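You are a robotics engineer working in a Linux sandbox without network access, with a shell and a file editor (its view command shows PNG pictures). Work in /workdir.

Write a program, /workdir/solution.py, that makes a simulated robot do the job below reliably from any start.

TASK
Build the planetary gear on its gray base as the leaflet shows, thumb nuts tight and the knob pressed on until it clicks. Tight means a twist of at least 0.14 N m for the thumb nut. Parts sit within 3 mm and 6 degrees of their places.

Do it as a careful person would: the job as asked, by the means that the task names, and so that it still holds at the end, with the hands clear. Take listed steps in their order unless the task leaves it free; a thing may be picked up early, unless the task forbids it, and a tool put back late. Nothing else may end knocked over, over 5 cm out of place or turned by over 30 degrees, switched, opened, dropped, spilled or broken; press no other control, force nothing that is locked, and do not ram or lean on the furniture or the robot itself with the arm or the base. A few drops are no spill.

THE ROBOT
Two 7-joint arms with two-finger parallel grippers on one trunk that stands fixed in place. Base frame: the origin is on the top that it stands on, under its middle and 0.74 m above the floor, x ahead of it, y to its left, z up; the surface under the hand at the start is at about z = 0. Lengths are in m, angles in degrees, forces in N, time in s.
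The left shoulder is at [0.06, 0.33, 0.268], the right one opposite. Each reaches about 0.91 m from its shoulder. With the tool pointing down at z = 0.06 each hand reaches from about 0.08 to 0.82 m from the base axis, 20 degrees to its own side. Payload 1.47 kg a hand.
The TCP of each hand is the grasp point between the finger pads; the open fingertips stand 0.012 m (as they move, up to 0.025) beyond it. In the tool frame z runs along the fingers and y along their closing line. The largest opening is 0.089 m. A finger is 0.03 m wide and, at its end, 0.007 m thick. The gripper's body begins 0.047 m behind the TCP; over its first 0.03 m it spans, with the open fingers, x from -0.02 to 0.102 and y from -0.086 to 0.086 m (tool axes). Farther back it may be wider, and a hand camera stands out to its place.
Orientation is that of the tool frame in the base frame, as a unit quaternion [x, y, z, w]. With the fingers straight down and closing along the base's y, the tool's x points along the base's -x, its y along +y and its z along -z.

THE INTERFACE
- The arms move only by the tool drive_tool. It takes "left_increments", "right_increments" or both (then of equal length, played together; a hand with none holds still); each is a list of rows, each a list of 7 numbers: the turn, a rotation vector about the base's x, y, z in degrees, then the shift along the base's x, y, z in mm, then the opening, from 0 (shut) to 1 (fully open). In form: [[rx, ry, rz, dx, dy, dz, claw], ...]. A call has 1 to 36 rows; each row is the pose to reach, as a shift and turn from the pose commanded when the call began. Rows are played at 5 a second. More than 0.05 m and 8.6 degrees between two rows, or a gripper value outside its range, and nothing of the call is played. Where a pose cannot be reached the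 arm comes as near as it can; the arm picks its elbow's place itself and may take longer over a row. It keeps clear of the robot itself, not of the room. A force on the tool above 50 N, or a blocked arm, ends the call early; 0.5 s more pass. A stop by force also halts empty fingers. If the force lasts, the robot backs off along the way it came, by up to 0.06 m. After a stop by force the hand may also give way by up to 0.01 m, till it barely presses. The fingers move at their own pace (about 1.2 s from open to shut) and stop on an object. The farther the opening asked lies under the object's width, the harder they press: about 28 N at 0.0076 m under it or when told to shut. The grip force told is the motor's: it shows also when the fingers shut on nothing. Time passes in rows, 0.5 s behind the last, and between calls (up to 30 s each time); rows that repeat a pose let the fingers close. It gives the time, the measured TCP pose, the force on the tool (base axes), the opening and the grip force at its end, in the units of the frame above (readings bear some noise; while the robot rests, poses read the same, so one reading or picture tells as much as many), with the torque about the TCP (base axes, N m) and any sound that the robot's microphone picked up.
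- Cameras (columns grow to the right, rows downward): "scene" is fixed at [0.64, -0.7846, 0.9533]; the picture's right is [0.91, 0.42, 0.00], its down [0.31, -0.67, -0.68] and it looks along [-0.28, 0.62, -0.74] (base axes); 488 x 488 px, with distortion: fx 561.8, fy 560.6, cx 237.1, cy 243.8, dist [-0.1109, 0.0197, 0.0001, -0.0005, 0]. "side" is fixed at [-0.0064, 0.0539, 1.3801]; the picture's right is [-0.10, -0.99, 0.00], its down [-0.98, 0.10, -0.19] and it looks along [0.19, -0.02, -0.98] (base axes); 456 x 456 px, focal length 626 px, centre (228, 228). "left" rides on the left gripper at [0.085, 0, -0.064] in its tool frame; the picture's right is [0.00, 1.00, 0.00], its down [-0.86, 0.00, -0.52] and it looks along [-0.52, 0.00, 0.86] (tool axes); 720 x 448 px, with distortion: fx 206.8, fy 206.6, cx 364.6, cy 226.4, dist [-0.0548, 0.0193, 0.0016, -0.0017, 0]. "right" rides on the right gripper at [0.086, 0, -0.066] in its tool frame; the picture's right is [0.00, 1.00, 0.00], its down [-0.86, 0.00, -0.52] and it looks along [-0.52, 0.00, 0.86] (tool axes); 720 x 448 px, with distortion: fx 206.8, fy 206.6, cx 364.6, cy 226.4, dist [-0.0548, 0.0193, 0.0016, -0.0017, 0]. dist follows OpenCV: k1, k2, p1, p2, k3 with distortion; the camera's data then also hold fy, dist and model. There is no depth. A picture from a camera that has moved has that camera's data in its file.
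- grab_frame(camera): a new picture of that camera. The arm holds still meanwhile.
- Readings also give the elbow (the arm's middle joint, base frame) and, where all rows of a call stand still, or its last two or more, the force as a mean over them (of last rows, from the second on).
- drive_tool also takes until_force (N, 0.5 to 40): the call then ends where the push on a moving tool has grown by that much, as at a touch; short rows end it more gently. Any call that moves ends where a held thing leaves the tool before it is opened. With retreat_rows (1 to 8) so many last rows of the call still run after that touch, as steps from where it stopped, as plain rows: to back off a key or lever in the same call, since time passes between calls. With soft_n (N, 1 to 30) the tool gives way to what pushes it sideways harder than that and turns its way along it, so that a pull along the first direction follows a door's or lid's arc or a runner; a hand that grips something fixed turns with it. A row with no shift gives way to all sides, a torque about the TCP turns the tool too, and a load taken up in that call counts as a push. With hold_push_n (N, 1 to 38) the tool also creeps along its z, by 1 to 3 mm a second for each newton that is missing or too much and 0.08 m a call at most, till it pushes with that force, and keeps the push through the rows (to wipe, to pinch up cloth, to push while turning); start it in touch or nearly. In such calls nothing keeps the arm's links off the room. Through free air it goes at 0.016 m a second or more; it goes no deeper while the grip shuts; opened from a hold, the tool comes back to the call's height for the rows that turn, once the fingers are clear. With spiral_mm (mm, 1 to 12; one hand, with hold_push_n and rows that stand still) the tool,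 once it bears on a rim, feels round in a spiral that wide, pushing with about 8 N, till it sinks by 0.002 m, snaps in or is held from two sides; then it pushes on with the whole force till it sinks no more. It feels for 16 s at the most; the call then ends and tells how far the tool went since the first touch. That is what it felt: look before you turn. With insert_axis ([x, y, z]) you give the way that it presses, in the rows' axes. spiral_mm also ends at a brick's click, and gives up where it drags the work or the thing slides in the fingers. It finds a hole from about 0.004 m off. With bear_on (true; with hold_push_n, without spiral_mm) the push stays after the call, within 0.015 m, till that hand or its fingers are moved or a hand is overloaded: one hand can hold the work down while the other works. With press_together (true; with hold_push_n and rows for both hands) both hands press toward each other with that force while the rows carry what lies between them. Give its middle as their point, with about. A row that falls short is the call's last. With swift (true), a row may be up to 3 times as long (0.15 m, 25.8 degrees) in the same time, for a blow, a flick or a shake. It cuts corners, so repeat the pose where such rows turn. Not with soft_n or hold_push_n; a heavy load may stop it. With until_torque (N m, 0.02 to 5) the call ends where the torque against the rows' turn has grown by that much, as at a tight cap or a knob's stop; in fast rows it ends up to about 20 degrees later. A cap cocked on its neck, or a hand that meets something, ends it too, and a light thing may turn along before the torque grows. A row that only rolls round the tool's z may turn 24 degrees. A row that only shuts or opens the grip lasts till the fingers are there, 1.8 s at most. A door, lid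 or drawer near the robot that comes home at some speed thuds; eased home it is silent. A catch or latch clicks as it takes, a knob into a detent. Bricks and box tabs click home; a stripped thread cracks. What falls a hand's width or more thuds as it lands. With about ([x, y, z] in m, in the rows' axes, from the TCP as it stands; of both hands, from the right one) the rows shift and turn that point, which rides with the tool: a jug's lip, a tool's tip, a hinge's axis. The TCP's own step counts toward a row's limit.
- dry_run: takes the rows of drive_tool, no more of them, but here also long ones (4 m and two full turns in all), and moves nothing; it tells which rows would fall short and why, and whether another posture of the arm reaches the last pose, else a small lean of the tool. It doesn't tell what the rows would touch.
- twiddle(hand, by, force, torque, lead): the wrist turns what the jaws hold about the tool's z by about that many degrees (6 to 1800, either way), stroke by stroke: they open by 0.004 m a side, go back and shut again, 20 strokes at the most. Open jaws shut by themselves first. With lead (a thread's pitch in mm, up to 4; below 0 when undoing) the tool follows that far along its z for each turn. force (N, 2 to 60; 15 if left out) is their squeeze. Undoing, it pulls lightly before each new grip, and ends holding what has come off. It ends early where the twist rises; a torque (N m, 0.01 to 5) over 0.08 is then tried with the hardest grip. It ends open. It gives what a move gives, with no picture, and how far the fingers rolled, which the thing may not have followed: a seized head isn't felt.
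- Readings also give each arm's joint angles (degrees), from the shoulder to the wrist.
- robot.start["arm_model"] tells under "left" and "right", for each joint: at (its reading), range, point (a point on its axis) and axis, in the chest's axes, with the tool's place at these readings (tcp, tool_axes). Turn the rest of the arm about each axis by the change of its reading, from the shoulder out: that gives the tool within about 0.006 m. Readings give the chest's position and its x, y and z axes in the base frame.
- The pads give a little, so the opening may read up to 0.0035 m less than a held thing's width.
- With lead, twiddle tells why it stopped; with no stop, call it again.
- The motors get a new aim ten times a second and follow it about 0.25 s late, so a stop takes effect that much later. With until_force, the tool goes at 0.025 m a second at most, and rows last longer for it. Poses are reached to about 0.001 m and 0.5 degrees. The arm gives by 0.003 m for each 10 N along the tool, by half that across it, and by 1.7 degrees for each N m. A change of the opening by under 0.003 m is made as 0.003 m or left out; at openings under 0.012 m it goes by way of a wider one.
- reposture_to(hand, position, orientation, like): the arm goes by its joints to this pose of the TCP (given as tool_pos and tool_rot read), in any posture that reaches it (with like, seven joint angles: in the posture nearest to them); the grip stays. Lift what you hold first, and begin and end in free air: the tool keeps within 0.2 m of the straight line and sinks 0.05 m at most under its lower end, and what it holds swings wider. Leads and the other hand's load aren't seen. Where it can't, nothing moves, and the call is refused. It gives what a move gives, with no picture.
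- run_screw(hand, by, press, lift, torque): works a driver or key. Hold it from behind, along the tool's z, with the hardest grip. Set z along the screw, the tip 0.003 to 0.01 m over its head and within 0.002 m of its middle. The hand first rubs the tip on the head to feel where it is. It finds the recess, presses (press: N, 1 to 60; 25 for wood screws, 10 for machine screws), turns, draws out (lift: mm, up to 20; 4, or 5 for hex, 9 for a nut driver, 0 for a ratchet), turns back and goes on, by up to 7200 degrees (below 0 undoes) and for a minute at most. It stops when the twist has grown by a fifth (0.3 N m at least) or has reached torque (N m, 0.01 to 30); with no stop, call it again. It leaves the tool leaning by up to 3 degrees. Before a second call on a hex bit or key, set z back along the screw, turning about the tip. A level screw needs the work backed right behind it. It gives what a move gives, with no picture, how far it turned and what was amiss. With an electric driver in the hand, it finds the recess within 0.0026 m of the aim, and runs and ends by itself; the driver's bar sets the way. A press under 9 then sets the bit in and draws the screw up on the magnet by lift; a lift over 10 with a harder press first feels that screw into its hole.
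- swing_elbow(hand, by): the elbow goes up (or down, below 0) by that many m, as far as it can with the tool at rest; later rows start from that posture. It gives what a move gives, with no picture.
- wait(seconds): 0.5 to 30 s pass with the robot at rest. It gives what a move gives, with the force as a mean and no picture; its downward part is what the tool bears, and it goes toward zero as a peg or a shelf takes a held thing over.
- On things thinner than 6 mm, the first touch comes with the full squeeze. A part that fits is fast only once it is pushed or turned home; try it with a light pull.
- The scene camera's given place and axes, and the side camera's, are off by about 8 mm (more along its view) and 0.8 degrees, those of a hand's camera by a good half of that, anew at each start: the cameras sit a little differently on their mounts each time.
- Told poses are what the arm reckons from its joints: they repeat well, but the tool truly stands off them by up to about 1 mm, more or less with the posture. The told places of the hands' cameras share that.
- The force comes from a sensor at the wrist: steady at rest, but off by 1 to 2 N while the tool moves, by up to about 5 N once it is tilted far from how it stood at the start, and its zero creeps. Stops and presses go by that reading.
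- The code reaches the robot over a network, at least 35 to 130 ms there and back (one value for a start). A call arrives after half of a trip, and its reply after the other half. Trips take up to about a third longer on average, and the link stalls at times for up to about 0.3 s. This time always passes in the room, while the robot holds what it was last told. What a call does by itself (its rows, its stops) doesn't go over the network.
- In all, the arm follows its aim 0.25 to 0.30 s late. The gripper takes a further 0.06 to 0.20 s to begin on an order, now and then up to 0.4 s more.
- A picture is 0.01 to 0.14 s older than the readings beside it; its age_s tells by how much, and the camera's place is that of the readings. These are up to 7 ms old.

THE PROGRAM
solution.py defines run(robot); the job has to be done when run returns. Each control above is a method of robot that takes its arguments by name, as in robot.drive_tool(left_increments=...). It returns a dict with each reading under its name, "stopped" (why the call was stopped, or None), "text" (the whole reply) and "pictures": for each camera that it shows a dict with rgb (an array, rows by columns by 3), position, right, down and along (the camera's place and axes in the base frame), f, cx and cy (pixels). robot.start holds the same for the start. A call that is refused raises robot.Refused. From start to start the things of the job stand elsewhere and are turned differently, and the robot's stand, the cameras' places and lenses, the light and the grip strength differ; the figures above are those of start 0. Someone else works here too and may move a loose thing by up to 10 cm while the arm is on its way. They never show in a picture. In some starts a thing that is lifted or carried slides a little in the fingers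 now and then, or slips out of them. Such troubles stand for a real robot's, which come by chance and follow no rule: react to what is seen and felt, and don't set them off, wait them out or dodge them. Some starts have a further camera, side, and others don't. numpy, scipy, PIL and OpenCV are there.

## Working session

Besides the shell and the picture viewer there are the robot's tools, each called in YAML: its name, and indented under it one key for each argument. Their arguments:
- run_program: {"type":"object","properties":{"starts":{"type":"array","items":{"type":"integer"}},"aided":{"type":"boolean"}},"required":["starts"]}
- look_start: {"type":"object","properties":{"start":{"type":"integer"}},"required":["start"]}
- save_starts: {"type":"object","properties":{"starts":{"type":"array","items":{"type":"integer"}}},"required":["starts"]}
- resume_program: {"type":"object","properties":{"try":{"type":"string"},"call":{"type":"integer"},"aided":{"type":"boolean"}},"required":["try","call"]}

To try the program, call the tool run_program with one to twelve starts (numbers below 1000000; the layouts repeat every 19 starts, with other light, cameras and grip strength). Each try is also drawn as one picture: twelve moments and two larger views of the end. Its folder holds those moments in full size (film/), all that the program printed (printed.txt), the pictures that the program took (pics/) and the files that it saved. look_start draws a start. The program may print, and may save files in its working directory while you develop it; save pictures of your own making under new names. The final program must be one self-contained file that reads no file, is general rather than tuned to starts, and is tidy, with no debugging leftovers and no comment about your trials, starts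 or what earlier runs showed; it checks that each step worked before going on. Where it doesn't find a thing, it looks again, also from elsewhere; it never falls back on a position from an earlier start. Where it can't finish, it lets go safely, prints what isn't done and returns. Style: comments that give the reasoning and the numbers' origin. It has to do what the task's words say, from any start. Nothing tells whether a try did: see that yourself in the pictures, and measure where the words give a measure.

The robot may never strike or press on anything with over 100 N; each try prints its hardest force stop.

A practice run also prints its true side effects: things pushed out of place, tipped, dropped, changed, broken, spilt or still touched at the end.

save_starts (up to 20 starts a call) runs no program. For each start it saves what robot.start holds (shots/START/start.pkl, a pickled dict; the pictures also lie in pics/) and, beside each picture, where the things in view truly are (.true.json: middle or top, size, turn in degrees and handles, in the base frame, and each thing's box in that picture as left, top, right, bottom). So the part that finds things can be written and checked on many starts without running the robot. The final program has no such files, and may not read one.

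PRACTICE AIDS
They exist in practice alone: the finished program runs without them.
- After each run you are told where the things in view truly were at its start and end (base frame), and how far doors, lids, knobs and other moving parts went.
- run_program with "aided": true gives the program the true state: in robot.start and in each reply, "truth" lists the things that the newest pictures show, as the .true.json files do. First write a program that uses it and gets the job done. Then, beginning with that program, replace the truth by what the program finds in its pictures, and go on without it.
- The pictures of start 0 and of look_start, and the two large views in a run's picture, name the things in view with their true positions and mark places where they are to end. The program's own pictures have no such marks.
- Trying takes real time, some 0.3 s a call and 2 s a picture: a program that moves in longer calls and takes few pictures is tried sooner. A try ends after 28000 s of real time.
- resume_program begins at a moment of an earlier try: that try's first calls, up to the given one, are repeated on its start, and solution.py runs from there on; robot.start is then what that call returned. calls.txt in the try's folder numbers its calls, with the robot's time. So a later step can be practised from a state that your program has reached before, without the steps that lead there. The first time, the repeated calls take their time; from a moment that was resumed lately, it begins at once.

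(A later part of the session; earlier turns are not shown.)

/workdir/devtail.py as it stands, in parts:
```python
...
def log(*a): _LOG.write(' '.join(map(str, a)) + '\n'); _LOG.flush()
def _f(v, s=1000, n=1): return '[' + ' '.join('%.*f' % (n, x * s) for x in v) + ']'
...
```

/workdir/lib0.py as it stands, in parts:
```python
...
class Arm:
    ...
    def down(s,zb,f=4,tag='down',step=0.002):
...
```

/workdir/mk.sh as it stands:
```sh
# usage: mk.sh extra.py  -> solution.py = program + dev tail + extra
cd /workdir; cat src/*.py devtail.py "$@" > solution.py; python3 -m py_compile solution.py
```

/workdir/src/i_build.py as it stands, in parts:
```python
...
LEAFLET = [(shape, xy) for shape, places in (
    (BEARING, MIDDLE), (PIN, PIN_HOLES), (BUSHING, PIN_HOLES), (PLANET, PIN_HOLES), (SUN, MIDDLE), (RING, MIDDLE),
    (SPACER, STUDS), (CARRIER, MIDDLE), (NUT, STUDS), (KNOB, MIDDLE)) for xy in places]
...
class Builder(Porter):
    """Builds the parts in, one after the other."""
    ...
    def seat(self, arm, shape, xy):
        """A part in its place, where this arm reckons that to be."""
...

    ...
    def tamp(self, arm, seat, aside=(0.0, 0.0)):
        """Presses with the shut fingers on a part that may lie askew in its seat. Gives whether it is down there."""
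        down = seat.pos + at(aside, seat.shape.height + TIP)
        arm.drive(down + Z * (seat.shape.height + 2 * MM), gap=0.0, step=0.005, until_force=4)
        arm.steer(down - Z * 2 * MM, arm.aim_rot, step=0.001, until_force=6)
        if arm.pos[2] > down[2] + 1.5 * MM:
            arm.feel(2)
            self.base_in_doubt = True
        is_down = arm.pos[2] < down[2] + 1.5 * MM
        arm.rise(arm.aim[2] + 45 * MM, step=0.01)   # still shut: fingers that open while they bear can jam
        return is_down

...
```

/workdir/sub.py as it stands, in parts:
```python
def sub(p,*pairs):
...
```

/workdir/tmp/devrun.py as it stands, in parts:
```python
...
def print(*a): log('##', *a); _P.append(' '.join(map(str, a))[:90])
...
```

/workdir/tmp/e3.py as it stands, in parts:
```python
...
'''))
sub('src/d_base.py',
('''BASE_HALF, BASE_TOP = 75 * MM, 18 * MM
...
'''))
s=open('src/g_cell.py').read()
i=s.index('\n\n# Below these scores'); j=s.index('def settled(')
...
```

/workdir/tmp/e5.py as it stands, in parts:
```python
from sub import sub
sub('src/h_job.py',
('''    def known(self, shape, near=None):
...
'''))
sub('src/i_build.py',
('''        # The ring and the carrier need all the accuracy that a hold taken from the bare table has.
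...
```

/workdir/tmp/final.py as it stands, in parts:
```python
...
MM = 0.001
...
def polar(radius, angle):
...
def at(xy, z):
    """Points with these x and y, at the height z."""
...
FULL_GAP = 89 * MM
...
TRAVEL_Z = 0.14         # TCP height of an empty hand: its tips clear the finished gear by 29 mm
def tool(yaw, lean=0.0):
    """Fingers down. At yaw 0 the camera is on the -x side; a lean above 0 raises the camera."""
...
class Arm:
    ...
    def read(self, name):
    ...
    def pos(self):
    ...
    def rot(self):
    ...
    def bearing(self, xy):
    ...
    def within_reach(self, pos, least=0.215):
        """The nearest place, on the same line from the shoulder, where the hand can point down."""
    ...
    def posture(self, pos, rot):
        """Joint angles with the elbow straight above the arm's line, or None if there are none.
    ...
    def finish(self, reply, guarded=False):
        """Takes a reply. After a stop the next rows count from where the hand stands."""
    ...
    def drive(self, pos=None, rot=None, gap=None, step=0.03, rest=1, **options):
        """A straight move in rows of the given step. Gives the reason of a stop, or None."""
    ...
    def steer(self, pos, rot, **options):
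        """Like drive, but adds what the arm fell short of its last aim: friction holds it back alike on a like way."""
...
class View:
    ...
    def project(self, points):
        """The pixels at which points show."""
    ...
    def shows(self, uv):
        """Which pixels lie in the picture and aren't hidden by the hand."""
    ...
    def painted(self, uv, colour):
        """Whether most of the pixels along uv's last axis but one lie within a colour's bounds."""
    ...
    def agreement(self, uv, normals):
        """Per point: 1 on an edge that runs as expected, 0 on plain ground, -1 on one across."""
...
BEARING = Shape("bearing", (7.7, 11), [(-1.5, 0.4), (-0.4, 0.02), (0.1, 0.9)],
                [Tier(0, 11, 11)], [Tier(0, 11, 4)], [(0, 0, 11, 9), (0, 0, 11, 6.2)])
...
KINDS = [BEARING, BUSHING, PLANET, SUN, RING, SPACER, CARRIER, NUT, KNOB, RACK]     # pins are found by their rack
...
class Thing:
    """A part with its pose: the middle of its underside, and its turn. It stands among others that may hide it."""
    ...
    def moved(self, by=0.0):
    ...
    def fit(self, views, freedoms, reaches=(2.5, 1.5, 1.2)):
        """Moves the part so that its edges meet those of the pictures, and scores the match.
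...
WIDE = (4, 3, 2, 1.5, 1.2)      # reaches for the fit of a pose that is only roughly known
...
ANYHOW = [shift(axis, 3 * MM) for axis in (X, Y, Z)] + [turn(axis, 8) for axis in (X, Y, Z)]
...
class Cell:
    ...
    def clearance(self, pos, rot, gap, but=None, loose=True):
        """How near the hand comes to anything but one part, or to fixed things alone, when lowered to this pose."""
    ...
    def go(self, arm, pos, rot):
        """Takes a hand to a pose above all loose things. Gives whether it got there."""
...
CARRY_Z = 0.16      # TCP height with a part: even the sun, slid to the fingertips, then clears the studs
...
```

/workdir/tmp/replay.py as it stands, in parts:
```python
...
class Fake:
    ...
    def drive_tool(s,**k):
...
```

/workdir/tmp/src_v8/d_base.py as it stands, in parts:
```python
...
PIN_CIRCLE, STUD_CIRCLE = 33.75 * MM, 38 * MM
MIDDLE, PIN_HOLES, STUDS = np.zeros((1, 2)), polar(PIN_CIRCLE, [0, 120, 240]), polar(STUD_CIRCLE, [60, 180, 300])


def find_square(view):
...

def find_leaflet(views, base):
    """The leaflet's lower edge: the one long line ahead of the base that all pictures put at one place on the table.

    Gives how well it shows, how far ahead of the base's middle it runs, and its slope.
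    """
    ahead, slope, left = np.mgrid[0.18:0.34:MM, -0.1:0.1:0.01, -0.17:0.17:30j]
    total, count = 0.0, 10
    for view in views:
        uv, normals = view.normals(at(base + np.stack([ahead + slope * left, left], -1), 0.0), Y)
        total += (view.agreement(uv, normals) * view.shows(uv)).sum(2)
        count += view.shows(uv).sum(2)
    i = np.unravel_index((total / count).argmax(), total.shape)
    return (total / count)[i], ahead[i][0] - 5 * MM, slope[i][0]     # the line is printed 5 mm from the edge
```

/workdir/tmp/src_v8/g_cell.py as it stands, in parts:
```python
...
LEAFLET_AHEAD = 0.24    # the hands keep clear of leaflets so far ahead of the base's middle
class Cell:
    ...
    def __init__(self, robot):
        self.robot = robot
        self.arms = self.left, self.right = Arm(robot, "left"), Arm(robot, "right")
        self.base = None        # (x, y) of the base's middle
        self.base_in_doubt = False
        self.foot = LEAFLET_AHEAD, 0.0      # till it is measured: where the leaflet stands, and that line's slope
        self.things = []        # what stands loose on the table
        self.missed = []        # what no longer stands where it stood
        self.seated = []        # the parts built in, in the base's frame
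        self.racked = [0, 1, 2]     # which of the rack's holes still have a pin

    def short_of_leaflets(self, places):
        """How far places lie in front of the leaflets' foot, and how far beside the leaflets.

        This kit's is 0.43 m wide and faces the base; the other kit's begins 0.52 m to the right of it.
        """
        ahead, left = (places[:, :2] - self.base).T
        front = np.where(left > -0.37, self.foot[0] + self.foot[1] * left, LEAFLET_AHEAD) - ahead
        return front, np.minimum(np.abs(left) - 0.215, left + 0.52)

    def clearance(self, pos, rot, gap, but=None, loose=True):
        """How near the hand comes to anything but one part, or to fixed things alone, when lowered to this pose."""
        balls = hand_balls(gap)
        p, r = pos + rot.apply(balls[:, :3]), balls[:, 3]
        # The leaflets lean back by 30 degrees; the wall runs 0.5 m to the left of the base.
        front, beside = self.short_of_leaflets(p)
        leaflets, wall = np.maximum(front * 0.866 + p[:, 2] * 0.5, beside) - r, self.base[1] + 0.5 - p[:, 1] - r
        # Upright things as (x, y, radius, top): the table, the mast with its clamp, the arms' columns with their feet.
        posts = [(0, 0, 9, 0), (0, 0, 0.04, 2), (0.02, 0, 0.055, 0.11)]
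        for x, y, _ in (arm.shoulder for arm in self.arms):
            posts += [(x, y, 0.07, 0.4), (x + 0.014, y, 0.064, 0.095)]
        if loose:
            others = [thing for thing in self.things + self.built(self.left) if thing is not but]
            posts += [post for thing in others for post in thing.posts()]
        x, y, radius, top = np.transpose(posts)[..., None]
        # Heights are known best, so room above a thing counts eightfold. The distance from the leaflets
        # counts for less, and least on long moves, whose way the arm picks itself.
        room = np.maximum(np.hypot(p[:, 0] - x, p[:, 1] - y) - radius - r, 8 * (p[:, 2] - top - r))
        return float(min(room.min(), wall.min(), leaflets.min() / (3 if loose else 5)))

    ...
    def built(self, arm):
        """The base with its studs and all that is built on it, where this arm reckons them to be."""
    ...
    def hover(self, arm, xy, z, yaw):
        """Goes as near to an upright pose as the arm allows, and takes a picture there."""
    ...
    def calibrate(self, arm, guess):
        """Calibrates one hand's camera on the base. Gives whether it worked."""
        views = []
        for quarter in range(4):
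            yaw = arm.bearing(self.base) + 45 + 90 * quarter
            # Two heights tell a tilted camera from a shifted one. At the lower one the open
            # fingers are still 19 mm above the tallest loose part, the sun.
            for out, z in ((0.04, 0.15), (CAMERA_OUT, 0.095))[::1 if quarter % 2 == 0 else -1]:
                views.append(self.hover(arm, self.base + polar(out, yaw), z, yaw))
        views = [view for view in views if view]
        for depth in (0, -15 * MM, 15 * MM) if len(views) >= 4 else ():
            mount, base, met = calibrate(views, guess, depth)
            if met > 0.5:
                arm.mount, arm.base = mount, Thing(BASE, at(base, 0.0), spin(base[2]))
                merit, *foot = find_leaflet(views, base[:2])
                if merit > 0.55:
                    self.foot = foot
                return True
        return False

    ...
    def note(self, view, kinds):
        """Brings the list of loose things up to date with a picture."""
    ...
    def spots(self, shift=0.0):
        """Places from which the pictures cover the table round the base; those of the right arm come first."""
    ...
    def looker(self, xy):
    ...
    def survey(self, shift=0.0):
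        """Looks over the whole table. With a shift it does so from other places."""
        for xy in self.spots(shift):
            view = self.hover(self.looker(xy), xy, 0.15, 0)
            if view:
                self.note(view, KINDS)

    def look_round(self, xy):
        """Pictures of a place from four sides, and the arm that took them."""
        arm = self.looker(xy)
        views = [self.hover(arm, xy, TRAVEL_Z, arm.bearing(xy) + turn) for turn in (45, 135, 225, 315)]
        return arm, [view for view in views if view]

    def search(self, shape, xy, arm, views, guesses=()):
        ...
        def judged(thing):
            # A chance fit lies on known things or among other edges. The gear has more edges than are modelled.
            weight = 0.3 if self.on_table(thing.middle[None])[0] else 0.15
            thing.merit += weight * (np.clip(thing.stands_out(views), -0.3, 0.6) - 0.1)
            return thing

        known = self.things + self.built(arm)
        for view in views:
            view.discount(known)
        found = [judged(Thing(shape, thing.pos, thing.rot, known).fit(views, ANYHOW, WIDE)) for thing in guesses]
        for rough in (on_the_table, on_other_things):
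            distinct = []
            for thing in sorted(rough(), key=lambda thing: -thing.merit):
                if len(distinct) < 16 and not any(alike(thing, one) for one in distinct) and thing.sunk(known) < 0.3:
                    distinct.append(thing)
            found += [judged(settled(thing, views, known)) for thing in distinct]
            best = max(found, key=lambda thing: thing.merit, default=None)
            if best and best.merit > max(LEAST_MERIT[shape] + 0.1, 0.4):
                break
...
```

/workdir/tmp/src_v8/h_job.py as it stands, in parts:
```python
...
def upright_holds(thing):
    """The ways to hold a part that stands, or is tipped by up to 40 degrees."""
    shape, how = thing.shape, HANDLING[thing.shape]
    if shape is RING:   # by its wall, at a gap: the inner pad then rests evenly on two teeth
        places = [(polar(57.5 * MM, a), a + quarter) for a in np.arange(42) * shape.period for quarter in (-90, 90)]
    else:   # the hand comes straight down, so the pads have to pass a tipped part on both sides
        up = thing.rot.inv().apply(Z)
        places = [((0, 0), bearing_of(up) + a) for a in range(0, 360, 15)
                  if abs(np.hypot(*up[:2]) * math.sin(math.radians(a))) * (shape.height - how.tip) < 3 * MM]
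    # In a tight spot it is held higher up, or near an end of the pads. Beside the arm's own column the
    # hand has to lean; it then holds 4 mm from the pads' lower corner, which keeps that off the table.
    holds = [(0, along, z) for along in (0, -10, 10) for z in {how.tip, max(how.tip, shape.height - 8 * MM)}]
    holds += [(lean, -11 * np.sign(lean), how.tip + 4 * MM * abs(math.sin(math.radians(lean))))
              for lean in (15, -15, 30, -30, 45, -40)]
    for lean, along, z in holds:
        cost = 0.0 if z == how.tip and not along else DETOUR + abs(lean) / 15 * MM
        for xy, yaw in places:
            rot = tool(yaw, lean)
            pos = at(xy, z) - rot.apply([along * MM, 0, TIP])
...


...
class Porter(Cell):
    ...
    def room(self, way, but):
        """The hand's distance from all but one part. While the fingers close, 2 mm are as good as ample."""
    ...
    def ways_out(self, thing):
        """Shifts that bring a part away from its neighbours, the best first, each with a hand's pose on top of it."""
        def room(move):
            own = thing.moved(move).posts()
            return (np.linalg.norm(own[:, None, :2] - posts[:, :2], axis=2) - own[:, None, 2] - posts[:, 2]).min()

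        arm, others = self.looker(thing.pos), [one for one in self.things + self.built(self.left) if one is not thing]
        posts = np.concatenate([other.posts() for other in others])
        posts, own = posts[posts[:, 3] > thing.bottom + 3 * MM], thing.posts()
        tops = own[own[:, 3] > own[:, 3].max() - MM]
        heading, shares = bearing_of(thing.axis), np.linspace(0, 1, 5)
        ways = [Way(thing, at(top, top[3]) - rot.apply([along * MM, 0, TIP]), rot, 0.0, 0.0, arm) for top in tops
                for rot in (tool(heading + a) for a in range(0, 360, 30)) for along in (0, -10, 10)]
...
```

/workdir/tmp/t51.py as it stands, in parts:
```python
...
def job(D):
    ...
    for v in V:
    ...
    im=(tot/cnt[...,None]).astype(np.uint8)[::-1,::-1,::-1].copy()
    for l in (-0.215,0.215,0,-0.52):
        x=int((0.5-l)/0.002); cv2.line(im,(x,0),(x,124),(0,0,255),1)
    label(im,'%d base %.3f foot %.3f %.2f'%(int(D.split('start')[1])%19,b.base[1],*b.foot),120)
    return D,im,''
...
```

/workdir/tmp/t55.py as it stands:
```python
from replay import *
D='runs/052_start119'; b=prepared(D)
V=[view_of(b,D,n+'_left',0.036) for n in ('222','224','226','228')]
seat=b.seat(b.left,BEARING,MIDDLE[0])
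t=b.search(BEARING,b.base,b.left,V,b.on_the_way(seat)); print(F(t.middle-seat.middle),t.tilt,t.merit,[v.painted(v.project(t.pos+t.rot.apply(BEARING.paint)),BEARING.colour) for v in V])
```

```bash
cd /workdir; for d in 045_start79 042_start104 042_start100; do echo $d; grep -E '^#(S|#|C)' runs/$d/log.txt | grep -vE '^#C.* ok' | cut -c1-130 | head -8; done
python3 - <<'E'
from sub import sub
sub('src/i_build.py',
('''        """Presses with the shut fingers on a part that may lie askew in its seat. Gives whether it is down there."""
''','''        """Presses with the shut fingers on a part that may lie askew in its seat. Gives whether it is down there.

        The bearing stands 4.5 mm proud of its pocket, so fingers that sink by more than 3.3 mm have found it empty.
        """
'''),
("arm.steer(down - Z * 2 * MM, arm.aim_rot, step=0.001, until_force=6)","arm.steer(down - Z * 6 * MM, arm.aim_rot, step=0.001, until_force=4)"),
("is_down = arm.pos[2] < down[2] + 1.5 * MM","is_down = -3.3 * MM < arm.pos[2] - down[2] < 1.5 * MM"))
sub('src/h_job.py',
('''    # In a tight spot it is held higher up, or near an end of the pads. Beside the arm's own column the
    # hand has to lean; it then holds 4 mm from the pads' lower corner, which keeps that off the table.
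    holds = [(0, along, z) for along in (0, -10, 10) for z in {how.tip, max(how.tip, shape.height - 8 * MM)}]
    holds += [(lean, -11 * np.sign(lean), how.tip + 4 * MM * abs(math.sin(math.radians(lean))))
              for lean in (15, -15, 30, -30, 45, -40)]
''','''    # In a tight spot it is held higher up, or near an end of the pads.
    holds = [(0, along, z) for along in (0, -10, 10) for z in {how.tip, max(how.tip, shape.height - 8 * MM)}]
    # Beside a column or the mast the hand has to lean. Only the pads' lower corner then gets down beside the
    # part, so it holds within a few mm of that corner, and the flat bearing close above the table.
    for lean in (15, -15, 30, -30, 45, -40):
        inset, low = 5 - abs(lean) / 14, 2 * MM if shape is BEARING else how.tip
        holds.append((lean, (inset - 15) * np.sign(lean), low + inset * MM * abs(math.sin(math.radians(lean)))))
'''),
('''        def room(move):
            own = thing.moved(move).posts()
            return (np.linalg.norm(own[:, None, :2] - posts[:, :2], axis=2) - own[:, None, 2] - posts[:, 2]).min()

        arm, others = self.looker(thing.pos), [one for one in self.things + self.built(self.left) if one is not thing]
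        posts = np.concatenate([other.posts() for other in others])
''','''        def room(move):
            own = thing.moved(move).posts()
            # Beside tall things, the leaflets and the wall among them, the hand needs some 30 mm more.
            apart = np.linalg.norm(own[:, None, :2] - posts[:, :2], axis=2) - posts[:, 2] - 0.03 * (posts[:, 3] > 0.09)
            edge = np.minimum(np.maximum(*self.short_of_leaflets(own)), self.base[1] + 0.5 - own[:, 1]) - 0.03
            return (np.minimum(apart.min(1), edge) - own[:, 2]).min()

        arm, others = self.looker(thing.pos), [one for one in self.things + self.built(self.left) if one is not thing]
        posts = np.concatenate([self.fixed] + [other.posts() for other in others])
'''))
sub('src/g_cell.py',
('''        self.foot = LEAFLET_AHEAD, 0.0      # till it is measured: where the leaflet stands, and that line's slope
''','''        self.leaflet = LEAFLET_AHEAD, 0.0, 0.0      # as find_leaflet gives it; a guess till it is measured
        # Upright things as (x, y, radius, top): the mast with its clamp, the arms' columns with their feet.
        self.fixed = [(0, 0, 0.04, 2), (0.02, 0, 0.055, 0.11)]
        for x, y, _ in (arm.shoulder for arm in self.arms):
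            self.fixed += [(x, y, 0.07, 0.4), (x + 0.014, y, 0.064, 0.095)]
'''),
('''        This kit's is 0.43 m wide and faces the base; the other kit's begins 0.52 m to the right of it.
        """
        ahead, left = (places[:, :2] - self.base).T
        front = np.where(left > -0.37, self.foot[0] + self.foot[1] * left, LEAFLET_AHEAD) - ahead
        return front, np.minimum(np.abs(left) - 0.215, left + 0.52)
''','''        This kit's faces the base; the other kit's begins 0.52 m to the right of the base.
        """
        (ahead, left), (foot, slope, middle) = (places[:, :2] - self.base).T, self.leaflet
        front = np.where(left > -0.37, foot + slope * left, LEAFLET_AHEAD) - ahead
        return front, np.minimum(np.abs(left - middle) - LEAFLET_HALF - 5 * MM, left + 0.52)
'''),
('''        # Upright things as (x, y, radius, top): the table, the mast with its clamp, the arms' columns with their feet.
        posts = [(0, 0, 9, 0), (0, 0, 0.04, 2), (0.02, 0, 0.055, 0.11)]
        for x, y, _ in (arm.shoulder for arm in self.arms):
            posts += [(x, y, 0.07, 0.4), (x + 0.014, y, 0.064, 0.095)]
''','''        posts = [(0, 0, 9, 0)] + self.fixed     # the first is the table
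'''),
('''                merit, *foot = find_leaflet(views, base[:2])
                if merit > 0.55:
                    self.foot = foot
''',''),
('''        for xy in self.spots(shift):
            view = self.hover(self.looker(xy), xy, 0.15, 0)
            if view:
                self.note(view, KINDS)
''','''        views = [*filter(None, (self.hover(self.looker(xy), xy, 0.15, 0) for xy in self.spots(shift)))]
        merit, *leaflet = find_leaflet(views, self.base)
        if merit > 0.55:
            self.leaflet = leaflet
        for view in views:
            self.note(view, KINDS)
'''),
('''        arm = self.looker(xy)
        views = [self.hover(''','''        arm, xy = self.looker(xy), xy * max(1, 0.16 / np.linalg.norm(xy))    # nearer the mast the hand can't turn
        views = [self.hover('''),
('''        found = [judged(Thing(shape, thing.pos, thing.rot, known).fit(views, ANYHOW, WIDE)) for thing in guesses]
''','''        fits = [Thing(shape, thing.pos, thing.rot, known).fit(views, ANYHOW, WIDE) for thing in guesses]
        # An empty seat may have a part's outline, but not its colour.
        found = [judged(thing) for thing in fits if any(
            view.painted(view.project(thing.pos + thing.rot.apply(shape.paint)), shape.colour) for view in views)]
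'''))
s=open('src/d_base.py').read(); i=s.index('def find_leaflet')
s=s[:i]+'''def find_leaflet(views, base):
    """The leaflet's lower edge: the one long line ahead of the base that all pictures put at one place on the table.

    Gives how well it shows, how far ahead of the base it runs, its slope, and how far to the left its middle is.
    """
    def shown(ahead, left):
        total, count = 0.0, 0.5
        for view in views:
            uv, normals = view.normals(at(base + np.stack([ahead, left], -1), 0.0), Y)
            total += view.agreement(uv, normals) * view.shows(uv)
            count += view.shows(uv)
        return total / count + 0 * left

    ahead, slope, left = np.mgrid[0.18:0.34:MM, -0.1:0.1:0.01, -0.1:0.17:25j]
    merits = shown(ahead + slope * left, left).mean(2)
    merit, ahead, slope = (values.flat[merits.argmax()] for values in (merits, ahead[..., 0], slope[..., 0]))
    left = np.arange(-0.36, 0.36, MM)
    runs = np.convolve(shown(ahead + slope * left, left), np.ones(round(2 * LEAFLET_HALF / MM)), "same")
    return merit, ahead - 5 * MM, slope, left[runs.argmax()]    # the line is printed 5 mm from the edge
'''
s=s.replace('''MIDDLE, PIN_HOLES, STUDS = np.zeros((1, 2)), polar(PIN_CIRCLE, [0, 120, 240]), polar(STUD_CIRCLE, [60, 180, 300])
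''','''MIDDLE, PIN_HOLES, STUDS = np.zeros((1, 2)), polar(PIN_CIRCLE, [0, 120, 240]), polar(STUD_CIRCLE, [60, 180, 300])
LEAFLET_HALF = 0.21     # it is an A3 sheet, lying
''')
open('src/d_base.py','w').write(s)
E
sed -i 's/(int(D.split(.start.)\[1\])%19,b.base\[1\],\*b.foot)/(int(D.split("start")[1])%19,b.base[1],*b.leaflet[:2])/; s/for l in (-0.215,0.215,0,-0.52):/for l in (b.leaflet[2]-0.215,b.leaflet[2]+0.215,-0.52):/' tmp/t51.py
sed -i "s/    label(im,/    y=int((0.4-b.leaflet[0])\/0.002); cv2.line(im,(245,y),(255,y),(0,0,255),1); print(D,np.round(find_leaflet(V[-13:],b.base),3),len(b.things))\n    label(im,/" tmp/t51.py; time sh py.sh tmp/t51.py
```

```text
045_start79
## The pin: it slipped out of the fingers.
#S pin pic 69 at [327 180] 4 views 18s [347.1 193.7 22.6] tilt 94 m0.42 TRUE [1.9 -0.7 -0.6] yaw 0 tilt 90
## The pin: it had to be drawn out of a tight spot.
#S pin pic 77 at [386 216] 4 views 11s [378.7 211.0 20.5] tilt 89 m0.39 TRUE [0.3 0.0 1.5] yaw 0 tilt 90
## The pin: it slipped out of the fingers.
#S pin pic 86 at [308 160] 4 views 16s [305.9 160.1 39.9] tilt 1 m0.51 TRUE [-0.9 -0.1 1.1] yaw 0 tilt 0
## The bushing: it slipped out of the fingers.
#S bush pic 100 at [302 188] 4 views 7s [301.1 185.9 30.7] tilt 17 m0.56 TRUE [-0.1 1.1 -0.7] yaw 0 tilt 16
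042_start104
## The planet gear: it is no longer where it was seen.
#S plan pic 75 at [208 6] 4 views 4s [230.3 80.9 10.0] tilt 0 m0.57 
#C ring pic 99 NOT 
## The ring gear: it doesn't seem to sit in its place.
#S ring pic 103 at [314 380] 4 views 4s [313.7 380.7 31.0] tilt 3 m0.57 
## The ring gear: it lay askew.
#S ring pic 107 at [314 380] 4 views 4s [313.4 380.2 27.4] tilt 0 m0.53 
## The planetary gear is built.
042_start100
## The spacer: it is no longer where it was seen.
#S spac pic 119 at [505 335] 4 views 2s [502.3 260.4 13.0] tilt 0 m0.85 
#C spac pic 124 NOT 
## The spacer: it doesn't seem to sit in its place.
#S spac pic 132 at [335 247] 4 views 11s [335.0 246.5 32.6] tilt 2 m0.51 
## The planetary gear is built.
runs/052_start120 [ 0.755  0.252  0.03  -0.03 ] 21
runs/052_start121 [ 0.809  0.253  0.02  -0.008] 21
runs/052_start124 [0.827 0.257 0.01  0.065] 21
runs/052_start126 [ 0.853  0.256 -0.03  -0.01 ] 21
runs/052_start128 [0.814 0.223 0.02  0.089] 21
runs/043_start111 [ 0.796  0.254 -0.04  -0.019] 21
runs/043_start113 [0.777 0.253 0.07  0.004] 21
runs/043_start115 [ 0.804  0.246 -0.01   0.006] 21
runs/043_start117 [ 0.75   0.252 -0.02   0.049] 21
runs/052_start119 [0.78  0.251 0.01  0.001] 21
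runs/052_start122 [0.78  0.257 0.04  0.029] 21
runs/052_start125 [ 0.754  0.262  0.01  -0.014] 21
runs/052_start127 [0.813 0.247 0.    0.005] 21
runs/043_start110 [ 0.795  0.262 -0.04   0.005] 21
runs/043_start112 [ 0.763  0.241 -0.01   0.041] 21
runs/043_start114 [0.769 0.252 0.02  0.034] 21
runs/043_start116 [0.805 0.256 0.01  0.005] 21
runs/043_start118 [ 0.802  0.254 -0.01  -0.007] 21
[('runs/052_start123', "AssertionError('runs/052_start123/pics/057_left.png')")]
real	1m43.043s
user	3m20.824s
sys	0m2.506s
```

View /workdir/tmp/a.png

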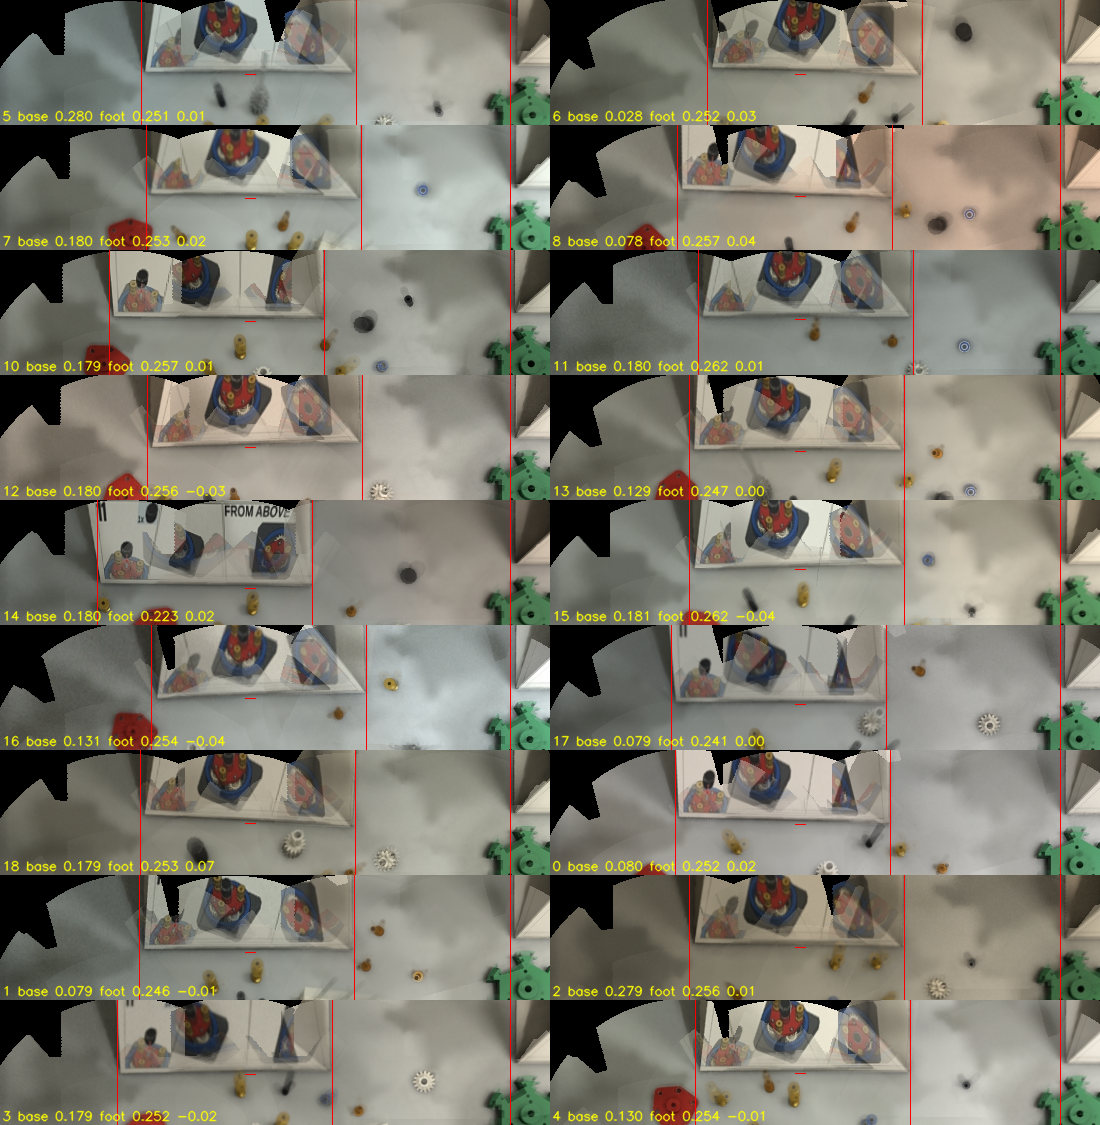

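```bash
cd /workdir; python3 - <<'E'
from sub import sub
sub('src/d_base.py',("        total, count = 0.0, 0.5\n","        total, count = np.zeros_like(left), 0.5\n"),("        return total / count + 0 * left\n","        return total / count\n"))
E
sed -i 's/b.foot/b.leaflet/' tmp/t50.py; sh py.sh tmp/t50.py; cat >> tmp/t55.py <<'E'
b.left.aim_gap=b.right.aim_gap=0.036
for y in np.arange(0.5,-0.3,-0.04):
    row=''
    for x in np.arange(0.02,0.66,0.04):
        xy=np.array([x,y]); arm=b.looker(xy); xy=xy*max(1,.16/np.linalg.norm(xy)); n=0
        for t in (45,135,225,315):
            pos=arm.within_reach(at(xy,TRAVEL_Z))
            n+=any(b.clearance(pos,tool(arm.bearing(xy)+t+c),arm.aim_gap,loose=False)>0 and arm.posture(pos,tool(arm.bearing(xy)+t+c)) is not None for c in (0,15,-30))
        row+=' %d'%n
    print('%5.2f'%y,row)
E
sed -i 's/; print(F(t.middle-seat.middle).*/; print(t and (F(t.middle-seat.middle),t.merit))/' tmp/t55.py; sh py.sh tmp/t55.py
```

```text
[0.31626347 0.17952974] [np.float64(0.22299999999999998), np.float64(0.01999999999999999), np.float64(0.08900000000000041)] 29
[525.8  14.1   8.3] 104.00062549200388 44.14361034146331 0.7221813403188906
(array([514.5,   3. ,  26.2]), array([-136.,    0., -180.]), 0.010300000000000002, 'left', 0.00797422268097197)
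[ -0.7 -45.    0. ]
[546.9  45.5   8.2] 104.06950901847233 43.89951426339087 0.5766513949440272
(array([535.5,  34.5,  26.2]), array([-136.,    0., -180.]), 0.010300000000000002, 'left', 0.0006712954406225274)
[ -0.9 -45.    0. ]
None
 0.50  4 4 4 4 4 4 4 4 4 4 4 4 4 4 4 1
 0.46  4 4 4 4 4 4 4 4 4 4 4 4 4 4 4 0
 0.42  4 4 4 4 4 4 4 4 4 4 4 4 4 4 4 0
 0.38  4 4 4 4 4 4 4 4 4 4 4 4 4 4 4 0
 0.34  4 4 4 4 4 4 4 4 4 4 4 4 4 4 4 0
 0.30  4 4 4 4 4 4 4 4 4 4 4 4 4 4 4 0
 0.26  4 4 4 4 4 4 4 4 4 4 4 4 4 4 4 0
 0.22  4 4 4 4 4 4 4 4 4 4 4 4 4 4 4 0
 0.18  4 4 4 4 4 4 4 4 4 4 4 4 4 4 4 0
 0.14  4 4 4 4 4 4 4 4 4 4 4 4 4 4 4 0
 0.10  4 4 4 4 4 4 4 4 4 4 4 4 4 4 4 0
 0.06  4 4 4 4 4 4 4 4 4 4 4 4 4 4 4 1
 0.02  4 4 4 4 4 4 4 4 4 4 4 4 4 4 4 4
-0.02  4 4 4 4 4 4 4 4 4 4 4 4 4 4 4 4
-0.06  4 4 4 4 4 4 4 4 4 4 4 4 4 4 4 4
-0.10  4 4 4 4 4 4 4 4 4 4 4 4 4 4 4 4
-0.14  4 4 4 4 4 4 4 4 4 4 4 4 4 4 4 4
-0.18  4 4 4 4 4 4 4 4 4 4 4 4 4 4 4 4
-0.22  4 4 4 4 4 4 4 4 4 4 4 4 4 4 4 1
-0.26  4 4 4 4 4 4 4 4 4 4 4 4 4 4 4 0
```

```bash
cd /workdir; cat > tmp/edge.py <<'E'
# ---- harness: drops next to fixed things ----
_bring = Builder.bring
_S = {'rng': None, 'done': set()}
def _br(self, arm, pos, rots):
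    if _S['rng'] is None: _S['rng'] = np.random.default_rng(int(abs(self.left.mount[0]) * 1e8))
    rng = _S['rng']; step = len(self.seated)
    to_seat = np.linalg.norm(pos[:2] - self.base) < 0.06
    if not to_seat or step in _S['done'] or step not in EDGE or arm is not self.left: return _bring(self, arm, pos, rots)
    _S['done'].add(step)
    posts = np.concatenate([t.posts() for t in self.things + self.built(arm)])
    for _ in range(200):
        mode = rng.choice(['leaflet', 'leaflet', 'mast', 'column'])
        if mode == 'leaflet':
            left = self.leaflet[2] + rng.uniform(-.22, .22); spot = self.base + [self.leaflet[0] + self.leaflet[1] * left - rng.uniform(0.0, .025), left]; yaw = 0
        elif mode == 'mast': a = rng.uniform(-30, 70); spot = polar(rng.uniform(.115, .14), a); yaw = a + 180
        else: a = rng.uniform(-80, 80); spot = arm.shoulder[:2] + polar(rng.uniform(.13, .16), a); yaw = a + 180
        if (np.linalg.norm(posts[:, :2] - spot, axis=1) - posts[:, 2]).min() < 0.035: continue
        z = 0.11 if mode == 'leaflet' else 0.14
        if self.clearance(at(spot, z), tool(yaw), 0.03) > 0 and self.go(arm, at(spot, CARRY_Z), tool(yaw)): break
    else: return _bring(self, arm, pos, rots)
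    arm.drive(at(spot, z), step=0.01, until_force=5)
    log('#D', arm.held.shape.name, mode, _f(arm.pos))
    g = (arm.gap + 0.012) / FULL_GAP
    rows = [[0, 0, 0, 0, 0, 0, g]] * 3 + [[0, 0, 0, 0, 0, 15., g]] + [[0, 0, 0, 0, 0, 30., 0.]] * 4
    r = self.robot.drive_tool(**{arm.side + '_increments': rows}); arm.aim = arm.aim + Z * .03
    arm.finish(r, True); arm.drive(gap=0.0)
    log('#D not lost?', arm.gap)
    return _bring(self, arm, pos, rots)
Builder.bring = _br
EDGE = (0, 2, 4, 6, 8, 10)
del LEAFLET[11:]
E
sh mk.sh tmp/devrun.py tmp/edge.py
```

```text
(no output)
```

run_program:
  starts: [119,128,116,100]
  aided: true

```text
start 119: the program ran to its end; ended at 1160 s after 650 calls; force stops 0; side effects: none; picture: runs/054_start119/film.png
truly, at the start (base frame, m): ball bearing middle [0.064, 0.073, 0.006], turned -24.0 degrees; planet pin middle [0.379, 0.111, 0.029], turned -90.0 degrees; flanged bushing middle [0.321, 0.078, 0.01], turned 19.0 degrees; planet gear middle [0.262, 0.142, 0.01], turned 41.0 degrees; tall spacer middle [0.505, 0.335, 0.013], turned -178.0 degrees; planet pin middle [0.379, 0.071, 0.029], turned -90.0 degrees; flanged bushing middle [0.421, -0.118, 0.01], turned 167.0 degrees; planet gear middle [0.286, -0.099, 0.01], turned -35.0 degrees; tall spacer middle [0.111, 0.135, 0.013], turned -108.0 degrees; planet pin middle [0.379, 0.031, 0.029], turned -90.0 degrees; flanged bushing middle [0.278, 0.019, 0.01], turned -56.0 degrees; planet gear middle [0.46, 0.009, 0.01], turned -155.0 degrees; tall spacer middle [0.494, -0.097, 0.013], turned 135.0 degrees; sun gear middle [0.496, 0.262, 0.032], turned 91.0 degrees; ring gear middle [0.215, 0.519, 0.009], turned 77.0 degrees; carrier plate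 middle [0.394, 0.472, 0.009], turned -143.0 degrees
truly, at the end (base frame, m): ball bearing middle [0.315, 0.28, 0.017], turned -89.0 degrees; planet pin middle [0.298, 0.309, 0.029], turned -41.0 degrees; flanged bushing middle [0.299, 0.251, 0.028], turned -58.0 degrees; planet gear middle [0.299, 0.251, 0.032], turned 74.0 degrees; tall spacer middle [0.505, 0.335, 0.013], turned -178.0 degrees; planet pin middle [0.298, 0.251, 0.029], turned -164.0 degrees; flanged bushing middle [0.349, 0.281, 0.028], turned 156.0 degrees; planet gear middle [0.349, 0.281, 0.032], turned -24.0 degrees; tall spacer middle [0.111, 0.135, 0.013], turned -108.0 degrees; planet pin middle [0.349, 0.28, 0.029], turned -134.0 degrees; flanged bushing middle [0.298, 0.309, 0.028], turned 0.0 degrees; planet gear middle [0.297, 0.309, 0.032], turned 1.0 degrees; tall spacer middle [0.494, -0.097, 0.013], turned 135.0 degrees; sun gear middle [0.315, 0.28, 0.044], turned -150.0 degrees; ring gear middle [0.215, 0.519, 0.009], turned 77.0 degrees; carrier plate middle [0.394, 0.472, 0.009], turned -143.0 degrees
The pin: it is no longer where it was seen.
The bushing: it slipped out of the fingers.
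The bushing: it slipped out of the fingers.
The planet gear: it slipped out of the fingers.
The sun gear: it slipped out of the fingers.
The planetary gear is built.

start 128: the program ran to its end; ended at 930 s after 510 calls; force stops 0; side effects: none; picture: runs/054_start128/film.png
truly, at the start (base frame, m): ball bearing middle [0.397, -0.173, 0.006], turned -159.0 degrees; planet pin middle [0.398, 0.012, 0.029], turned -73.0 degrees; flanged bushing middle [0.3, -0.103, 0.01], turned -180.0 degrees; planet gear middle [0.137, 0.191, 0.01], turned -114.0 degrees; tall spacer middle [0.313, 0.016, 0.013], turned 130.0 degrees; planet pin middle [0.41, -0.026, 0.029], turned -73.0 degrees; flanged bushing middle [0.235, -0.206, 0.01], turned 81.0 degrees; planet gear middle [0.315, -0.161, 0.01], turned 109.0 degrees; tall spacer middle [0.199, 0.122, 0.013], turned 59.0 degrees; planet pin middle [0.421, -0.064, 0.029], turned -73.0 degrees; flanged bushing middle [0.49, -0.023, 0.01], turned 91.0 degrees; planet gear middle [0.12, -0.093, 0.01], turned 141.0 degrees; tall spacer middle [0.259, 0.006, 0.013], turned 149.0 degrees; sun gear middle [0.245, -0.139, 0.032], turned 85.0 degrees; ring gear middle [0.287, 0.457, 0.009], turned 151.0 degrees; carrier plate middle [0.454, 0.367, 0.009], turned 174.0 degrees
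truly, at the end (base frame, m): ball bearing middle [0.315, 0.18, 0.017], turned -165.0 degrees; planet pin middle [0.298, 0.151, 0.029], turned -54.0 degrees; flanged bushing middle [0.298, 0.21, 0.028], turned -90.0 degrees; planet gear middle [0.298, 0.151, 0.032], turned -86.0 degrees; tall spacer middle [0.313, 0.016, 0.013], turned 130.0 degrees; planet pin middle [0.298, 0.209, 0.029], turned 117.0 degrees; flanged bushing middle [0.349, 0.18, 0.028], turned -142.0 degrees; planet gear middle [0.349, 0.18, 0.032], turned 126.0 degrees; tall spacer middle [0.199, 0.122, 0.013], turned 59.0 degrees; planet pin middle [0.349, 0.18, 0.029], turned -118.0 degrees; flanged bushing middle [0.298, 0.151, 0.028], turned -172.0 degrees; planet gear middle [0.298, 0.21, 0.032], turned 80.0 degrees; tall spacer middle [0.259, 0.006, 0.013], turned 149.0 degrees; sun gear middle [0.315, 0.18, 0.044], turned -11.0 degrees; ring gear middle [0.287, 0.457, 0.009], turned 151.0 degrees; carrier plate middle [0.454, 0.367, 0.009], turned 174.0 degrees
The pin: it slipped out of the fingers.
The bushing: it slipped out of the fingers.
The bushing: it slipped out of the fingers.
The planet gear: it slipped out of the fingers.
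The sun gear: it slipped out of the fingers.
The planetary gear is built.

start 116: the program ran to its end; ended at 1800 s after 913 calls; force stops 0; side effects: none; picture: runs/054_start116/film.png
truly, at the start (base frame, m): ball bearing middle [0.45, 0.216, 0.006], turned -40.0 degrees; planet pin middle [0.387, 0.129, 0.029], turned -90.0 degrees; flanged bushing middle [0.471, 0.404, 0.01], turned 0.0 degrees; planet gear middle [0.362, -0.067, 0.01], turned 18.0 degrees; tall spacer middle [0.536, -0.066, 0.013], turned 81.0 degrees; planet pin middle [0.387, 0.089, 0.029], turned -90.0 degrees; flanged bushing middle [0.195, 0.035, 0.01], turned -80.0 degrees; planet gear middle [0.485, 0.003, 0.01], turned -11.0 degrees; tall spacer middle [0.452, 0.458, 0.013], turned 2.0 degrees; planet pin middle [0.387, 0.049, 0.029], turned -90.0 degrees; flanged bushing middle [0.317, 0.122, 0.01], turned -2.0 degrees; planet gear middle [0.131, 0.262, 0.01], turned -162.0 degrees; tall spacer middle [0.231, 0.069, 0.013], turned 155.0 degrees; sun gear middle [0.246, 0.151, 0.032], turned 35.0 degrees; ring gear middle [0.169, 0.506, 0.009], turned -135.0 degrees; carrier plate middle [0.343, 0.541, 0.009], turned -105.0 degrees
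truly, at the end (base frame, m): ball bearing middle [0.315, 0.28, 0.017], turned 1.0 degrees; planet pin middle [0.298, 0.251, 0.029], turned -93.0 degrees; flanged bushing middle [0.298, 0.309, 0.028], turned -7.0 degrees; planet gear middle [0.297, 0.25, 0.032], turned -120.0 degrees; tall spacer middle [0.536, -0.066, 0.013], turned 81.0 degrees; planet pin middle [0.298, 0.309, 0.029], turned -68.0 degrees; flanged bushing middle [0.298, 0.251, 0.028], turned -12.0 degrees; planet gear middle [0.349, 0.28, 0.032], turned -46.0 degrees; tall spacer middle [0.452, 0.458, 0.013], turned 2.0 degrees; planet pin middle [0.349, 0.28, 0.029], turned -136.0 degrees; flanged bushing middle [0.349, 0.28, 0.028], turned 64.0 degrees; planet gear middle [0.297, 0.309, 0.032], turned -119.0 degrees; tall spacer middle [0.231, 0.069, 0.013], turned 155.0 degrees; sun gear middle [0.315, 0.28, 0.044], turned 90.0 degrees; ring gear middle [0.169, 0.506, 0.009], turned -135.0 degrees; carrier plate middle [0.343, 0.541, 0.009], turned -105.0 degrees
The planet gear: it had to be drawn out of a tight spot.
The planet gear: it had to be drawn out of a tight spot.
The planet gear: it had to be drawn out of a tight spot.
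The planet gear: it had to be drawn out of a tight spot.
The sun gear: it slipped out of the fingers.
The planetary gear is built.

start 100: the program ran to its end; ended at 1012 s after 549 calls; force stops 0; side effects: none; picture: runs/054_start100/film.png
truly, at the start (base frame, m): ball bearing middle [0.064, 0.073, 0.006], turned -24.0 degrees; planet pin middle [0.379, 0.111, 0.029], turned -90.0 degrees; flanged bushing middle [0.321, 0.078, 0.01], turned 19.0 degrees; planet gear middle [0.262, 0.142, 0.01], turned 41.0 degrees; tall spacer middle [0.505, 0.335, 0.013], turned -178.0 degrees; planet pin middle [0.379, 0.071, 0.029], turned -90.0 degrees; flanged bushing middle [0.421, -0.118, 0.01], turned 167.0 degrees; planet gear middle [0.286, -0.099, 0.01], turned -35.0 degrees; tall spacer middle [0.111, 0.135, 0.013], turned -108.0 degrees; planet pin middle [0.379, 0.031, 0.029], turned -90.0 degrees; flanged bushing middle [0.278, 0.019, 0.01], turned -56.0 degrees; planet gear middle [0.46, 0.009, 0.01], turned -155.0 degrees; tall spacer middle [0.494, -0.097, 0.013], turned 135.0 degrees; sun gear middle [0.496, 0.262, 0.032], turned 91.0 degrees; ring gear middle [0.215, 0.519, 0.009], turned 77.0 degrees; carrier plate middle [0.394, 0.472, 0.009], turned -143.0 degrees
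truly, at the end (base frame, m): ball bearing middle [0.315, 0.28, 0.017], turned -89.0 degrees; planet pin middle [0.298, 0.309, 0.029], turned -29.0 degrees; flanged bushing middle [0.321, 0.078, 0.01], turned 19.0 degrees; planet gear middle [0.262, 0.142, 0.01], turned 41.0 degrees; tall spacer middle [0.505, 0.335, 0.013], turned -178.0 degrees; planet pin middle [0.41, 0.041, 0.004], turned -166.0 degrees; flanged bushing middle [0.421, -0.118, 0.01], turned 167.0 degrees; planet gear middle [0.286, -0.099, 0.01], turned -35.0 degrees; tall spacer middle [0.111, 0.135, 0.013], turned -108.0 degrees; planet pin middle [0.349, 0.28, 0.029], turned -136.0 degrees; flanged bushing middle [0.278, 0.019, 0.01], turned -56.0 degrees; planet gear middle [0.46, 0.009, 0.01], turned -155.0 degrees; tall spacer middle [0.494, -0.097, 0.013], turned 135.0 degrees; sun gear middle [0.496, 0.262, 0.032], turned 91.0 degrees; ring gear middle [0.215, 0.519, 0.009], turned 77.0 degrees; carrier plate middle [0.394, 0.472, 0.009], turned -143.0 degrees
The pin: it is no longer where it was seen.
The pin: it is no longer where it was seen.
The pin: it is no longer where it was seen.
The pin: it is no longer where it was seen.
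The pin: it is no longer where it was seen.
Stopped: the pin could not be built in. Not done: pin, bushing, bushing, bushing, planet g
```

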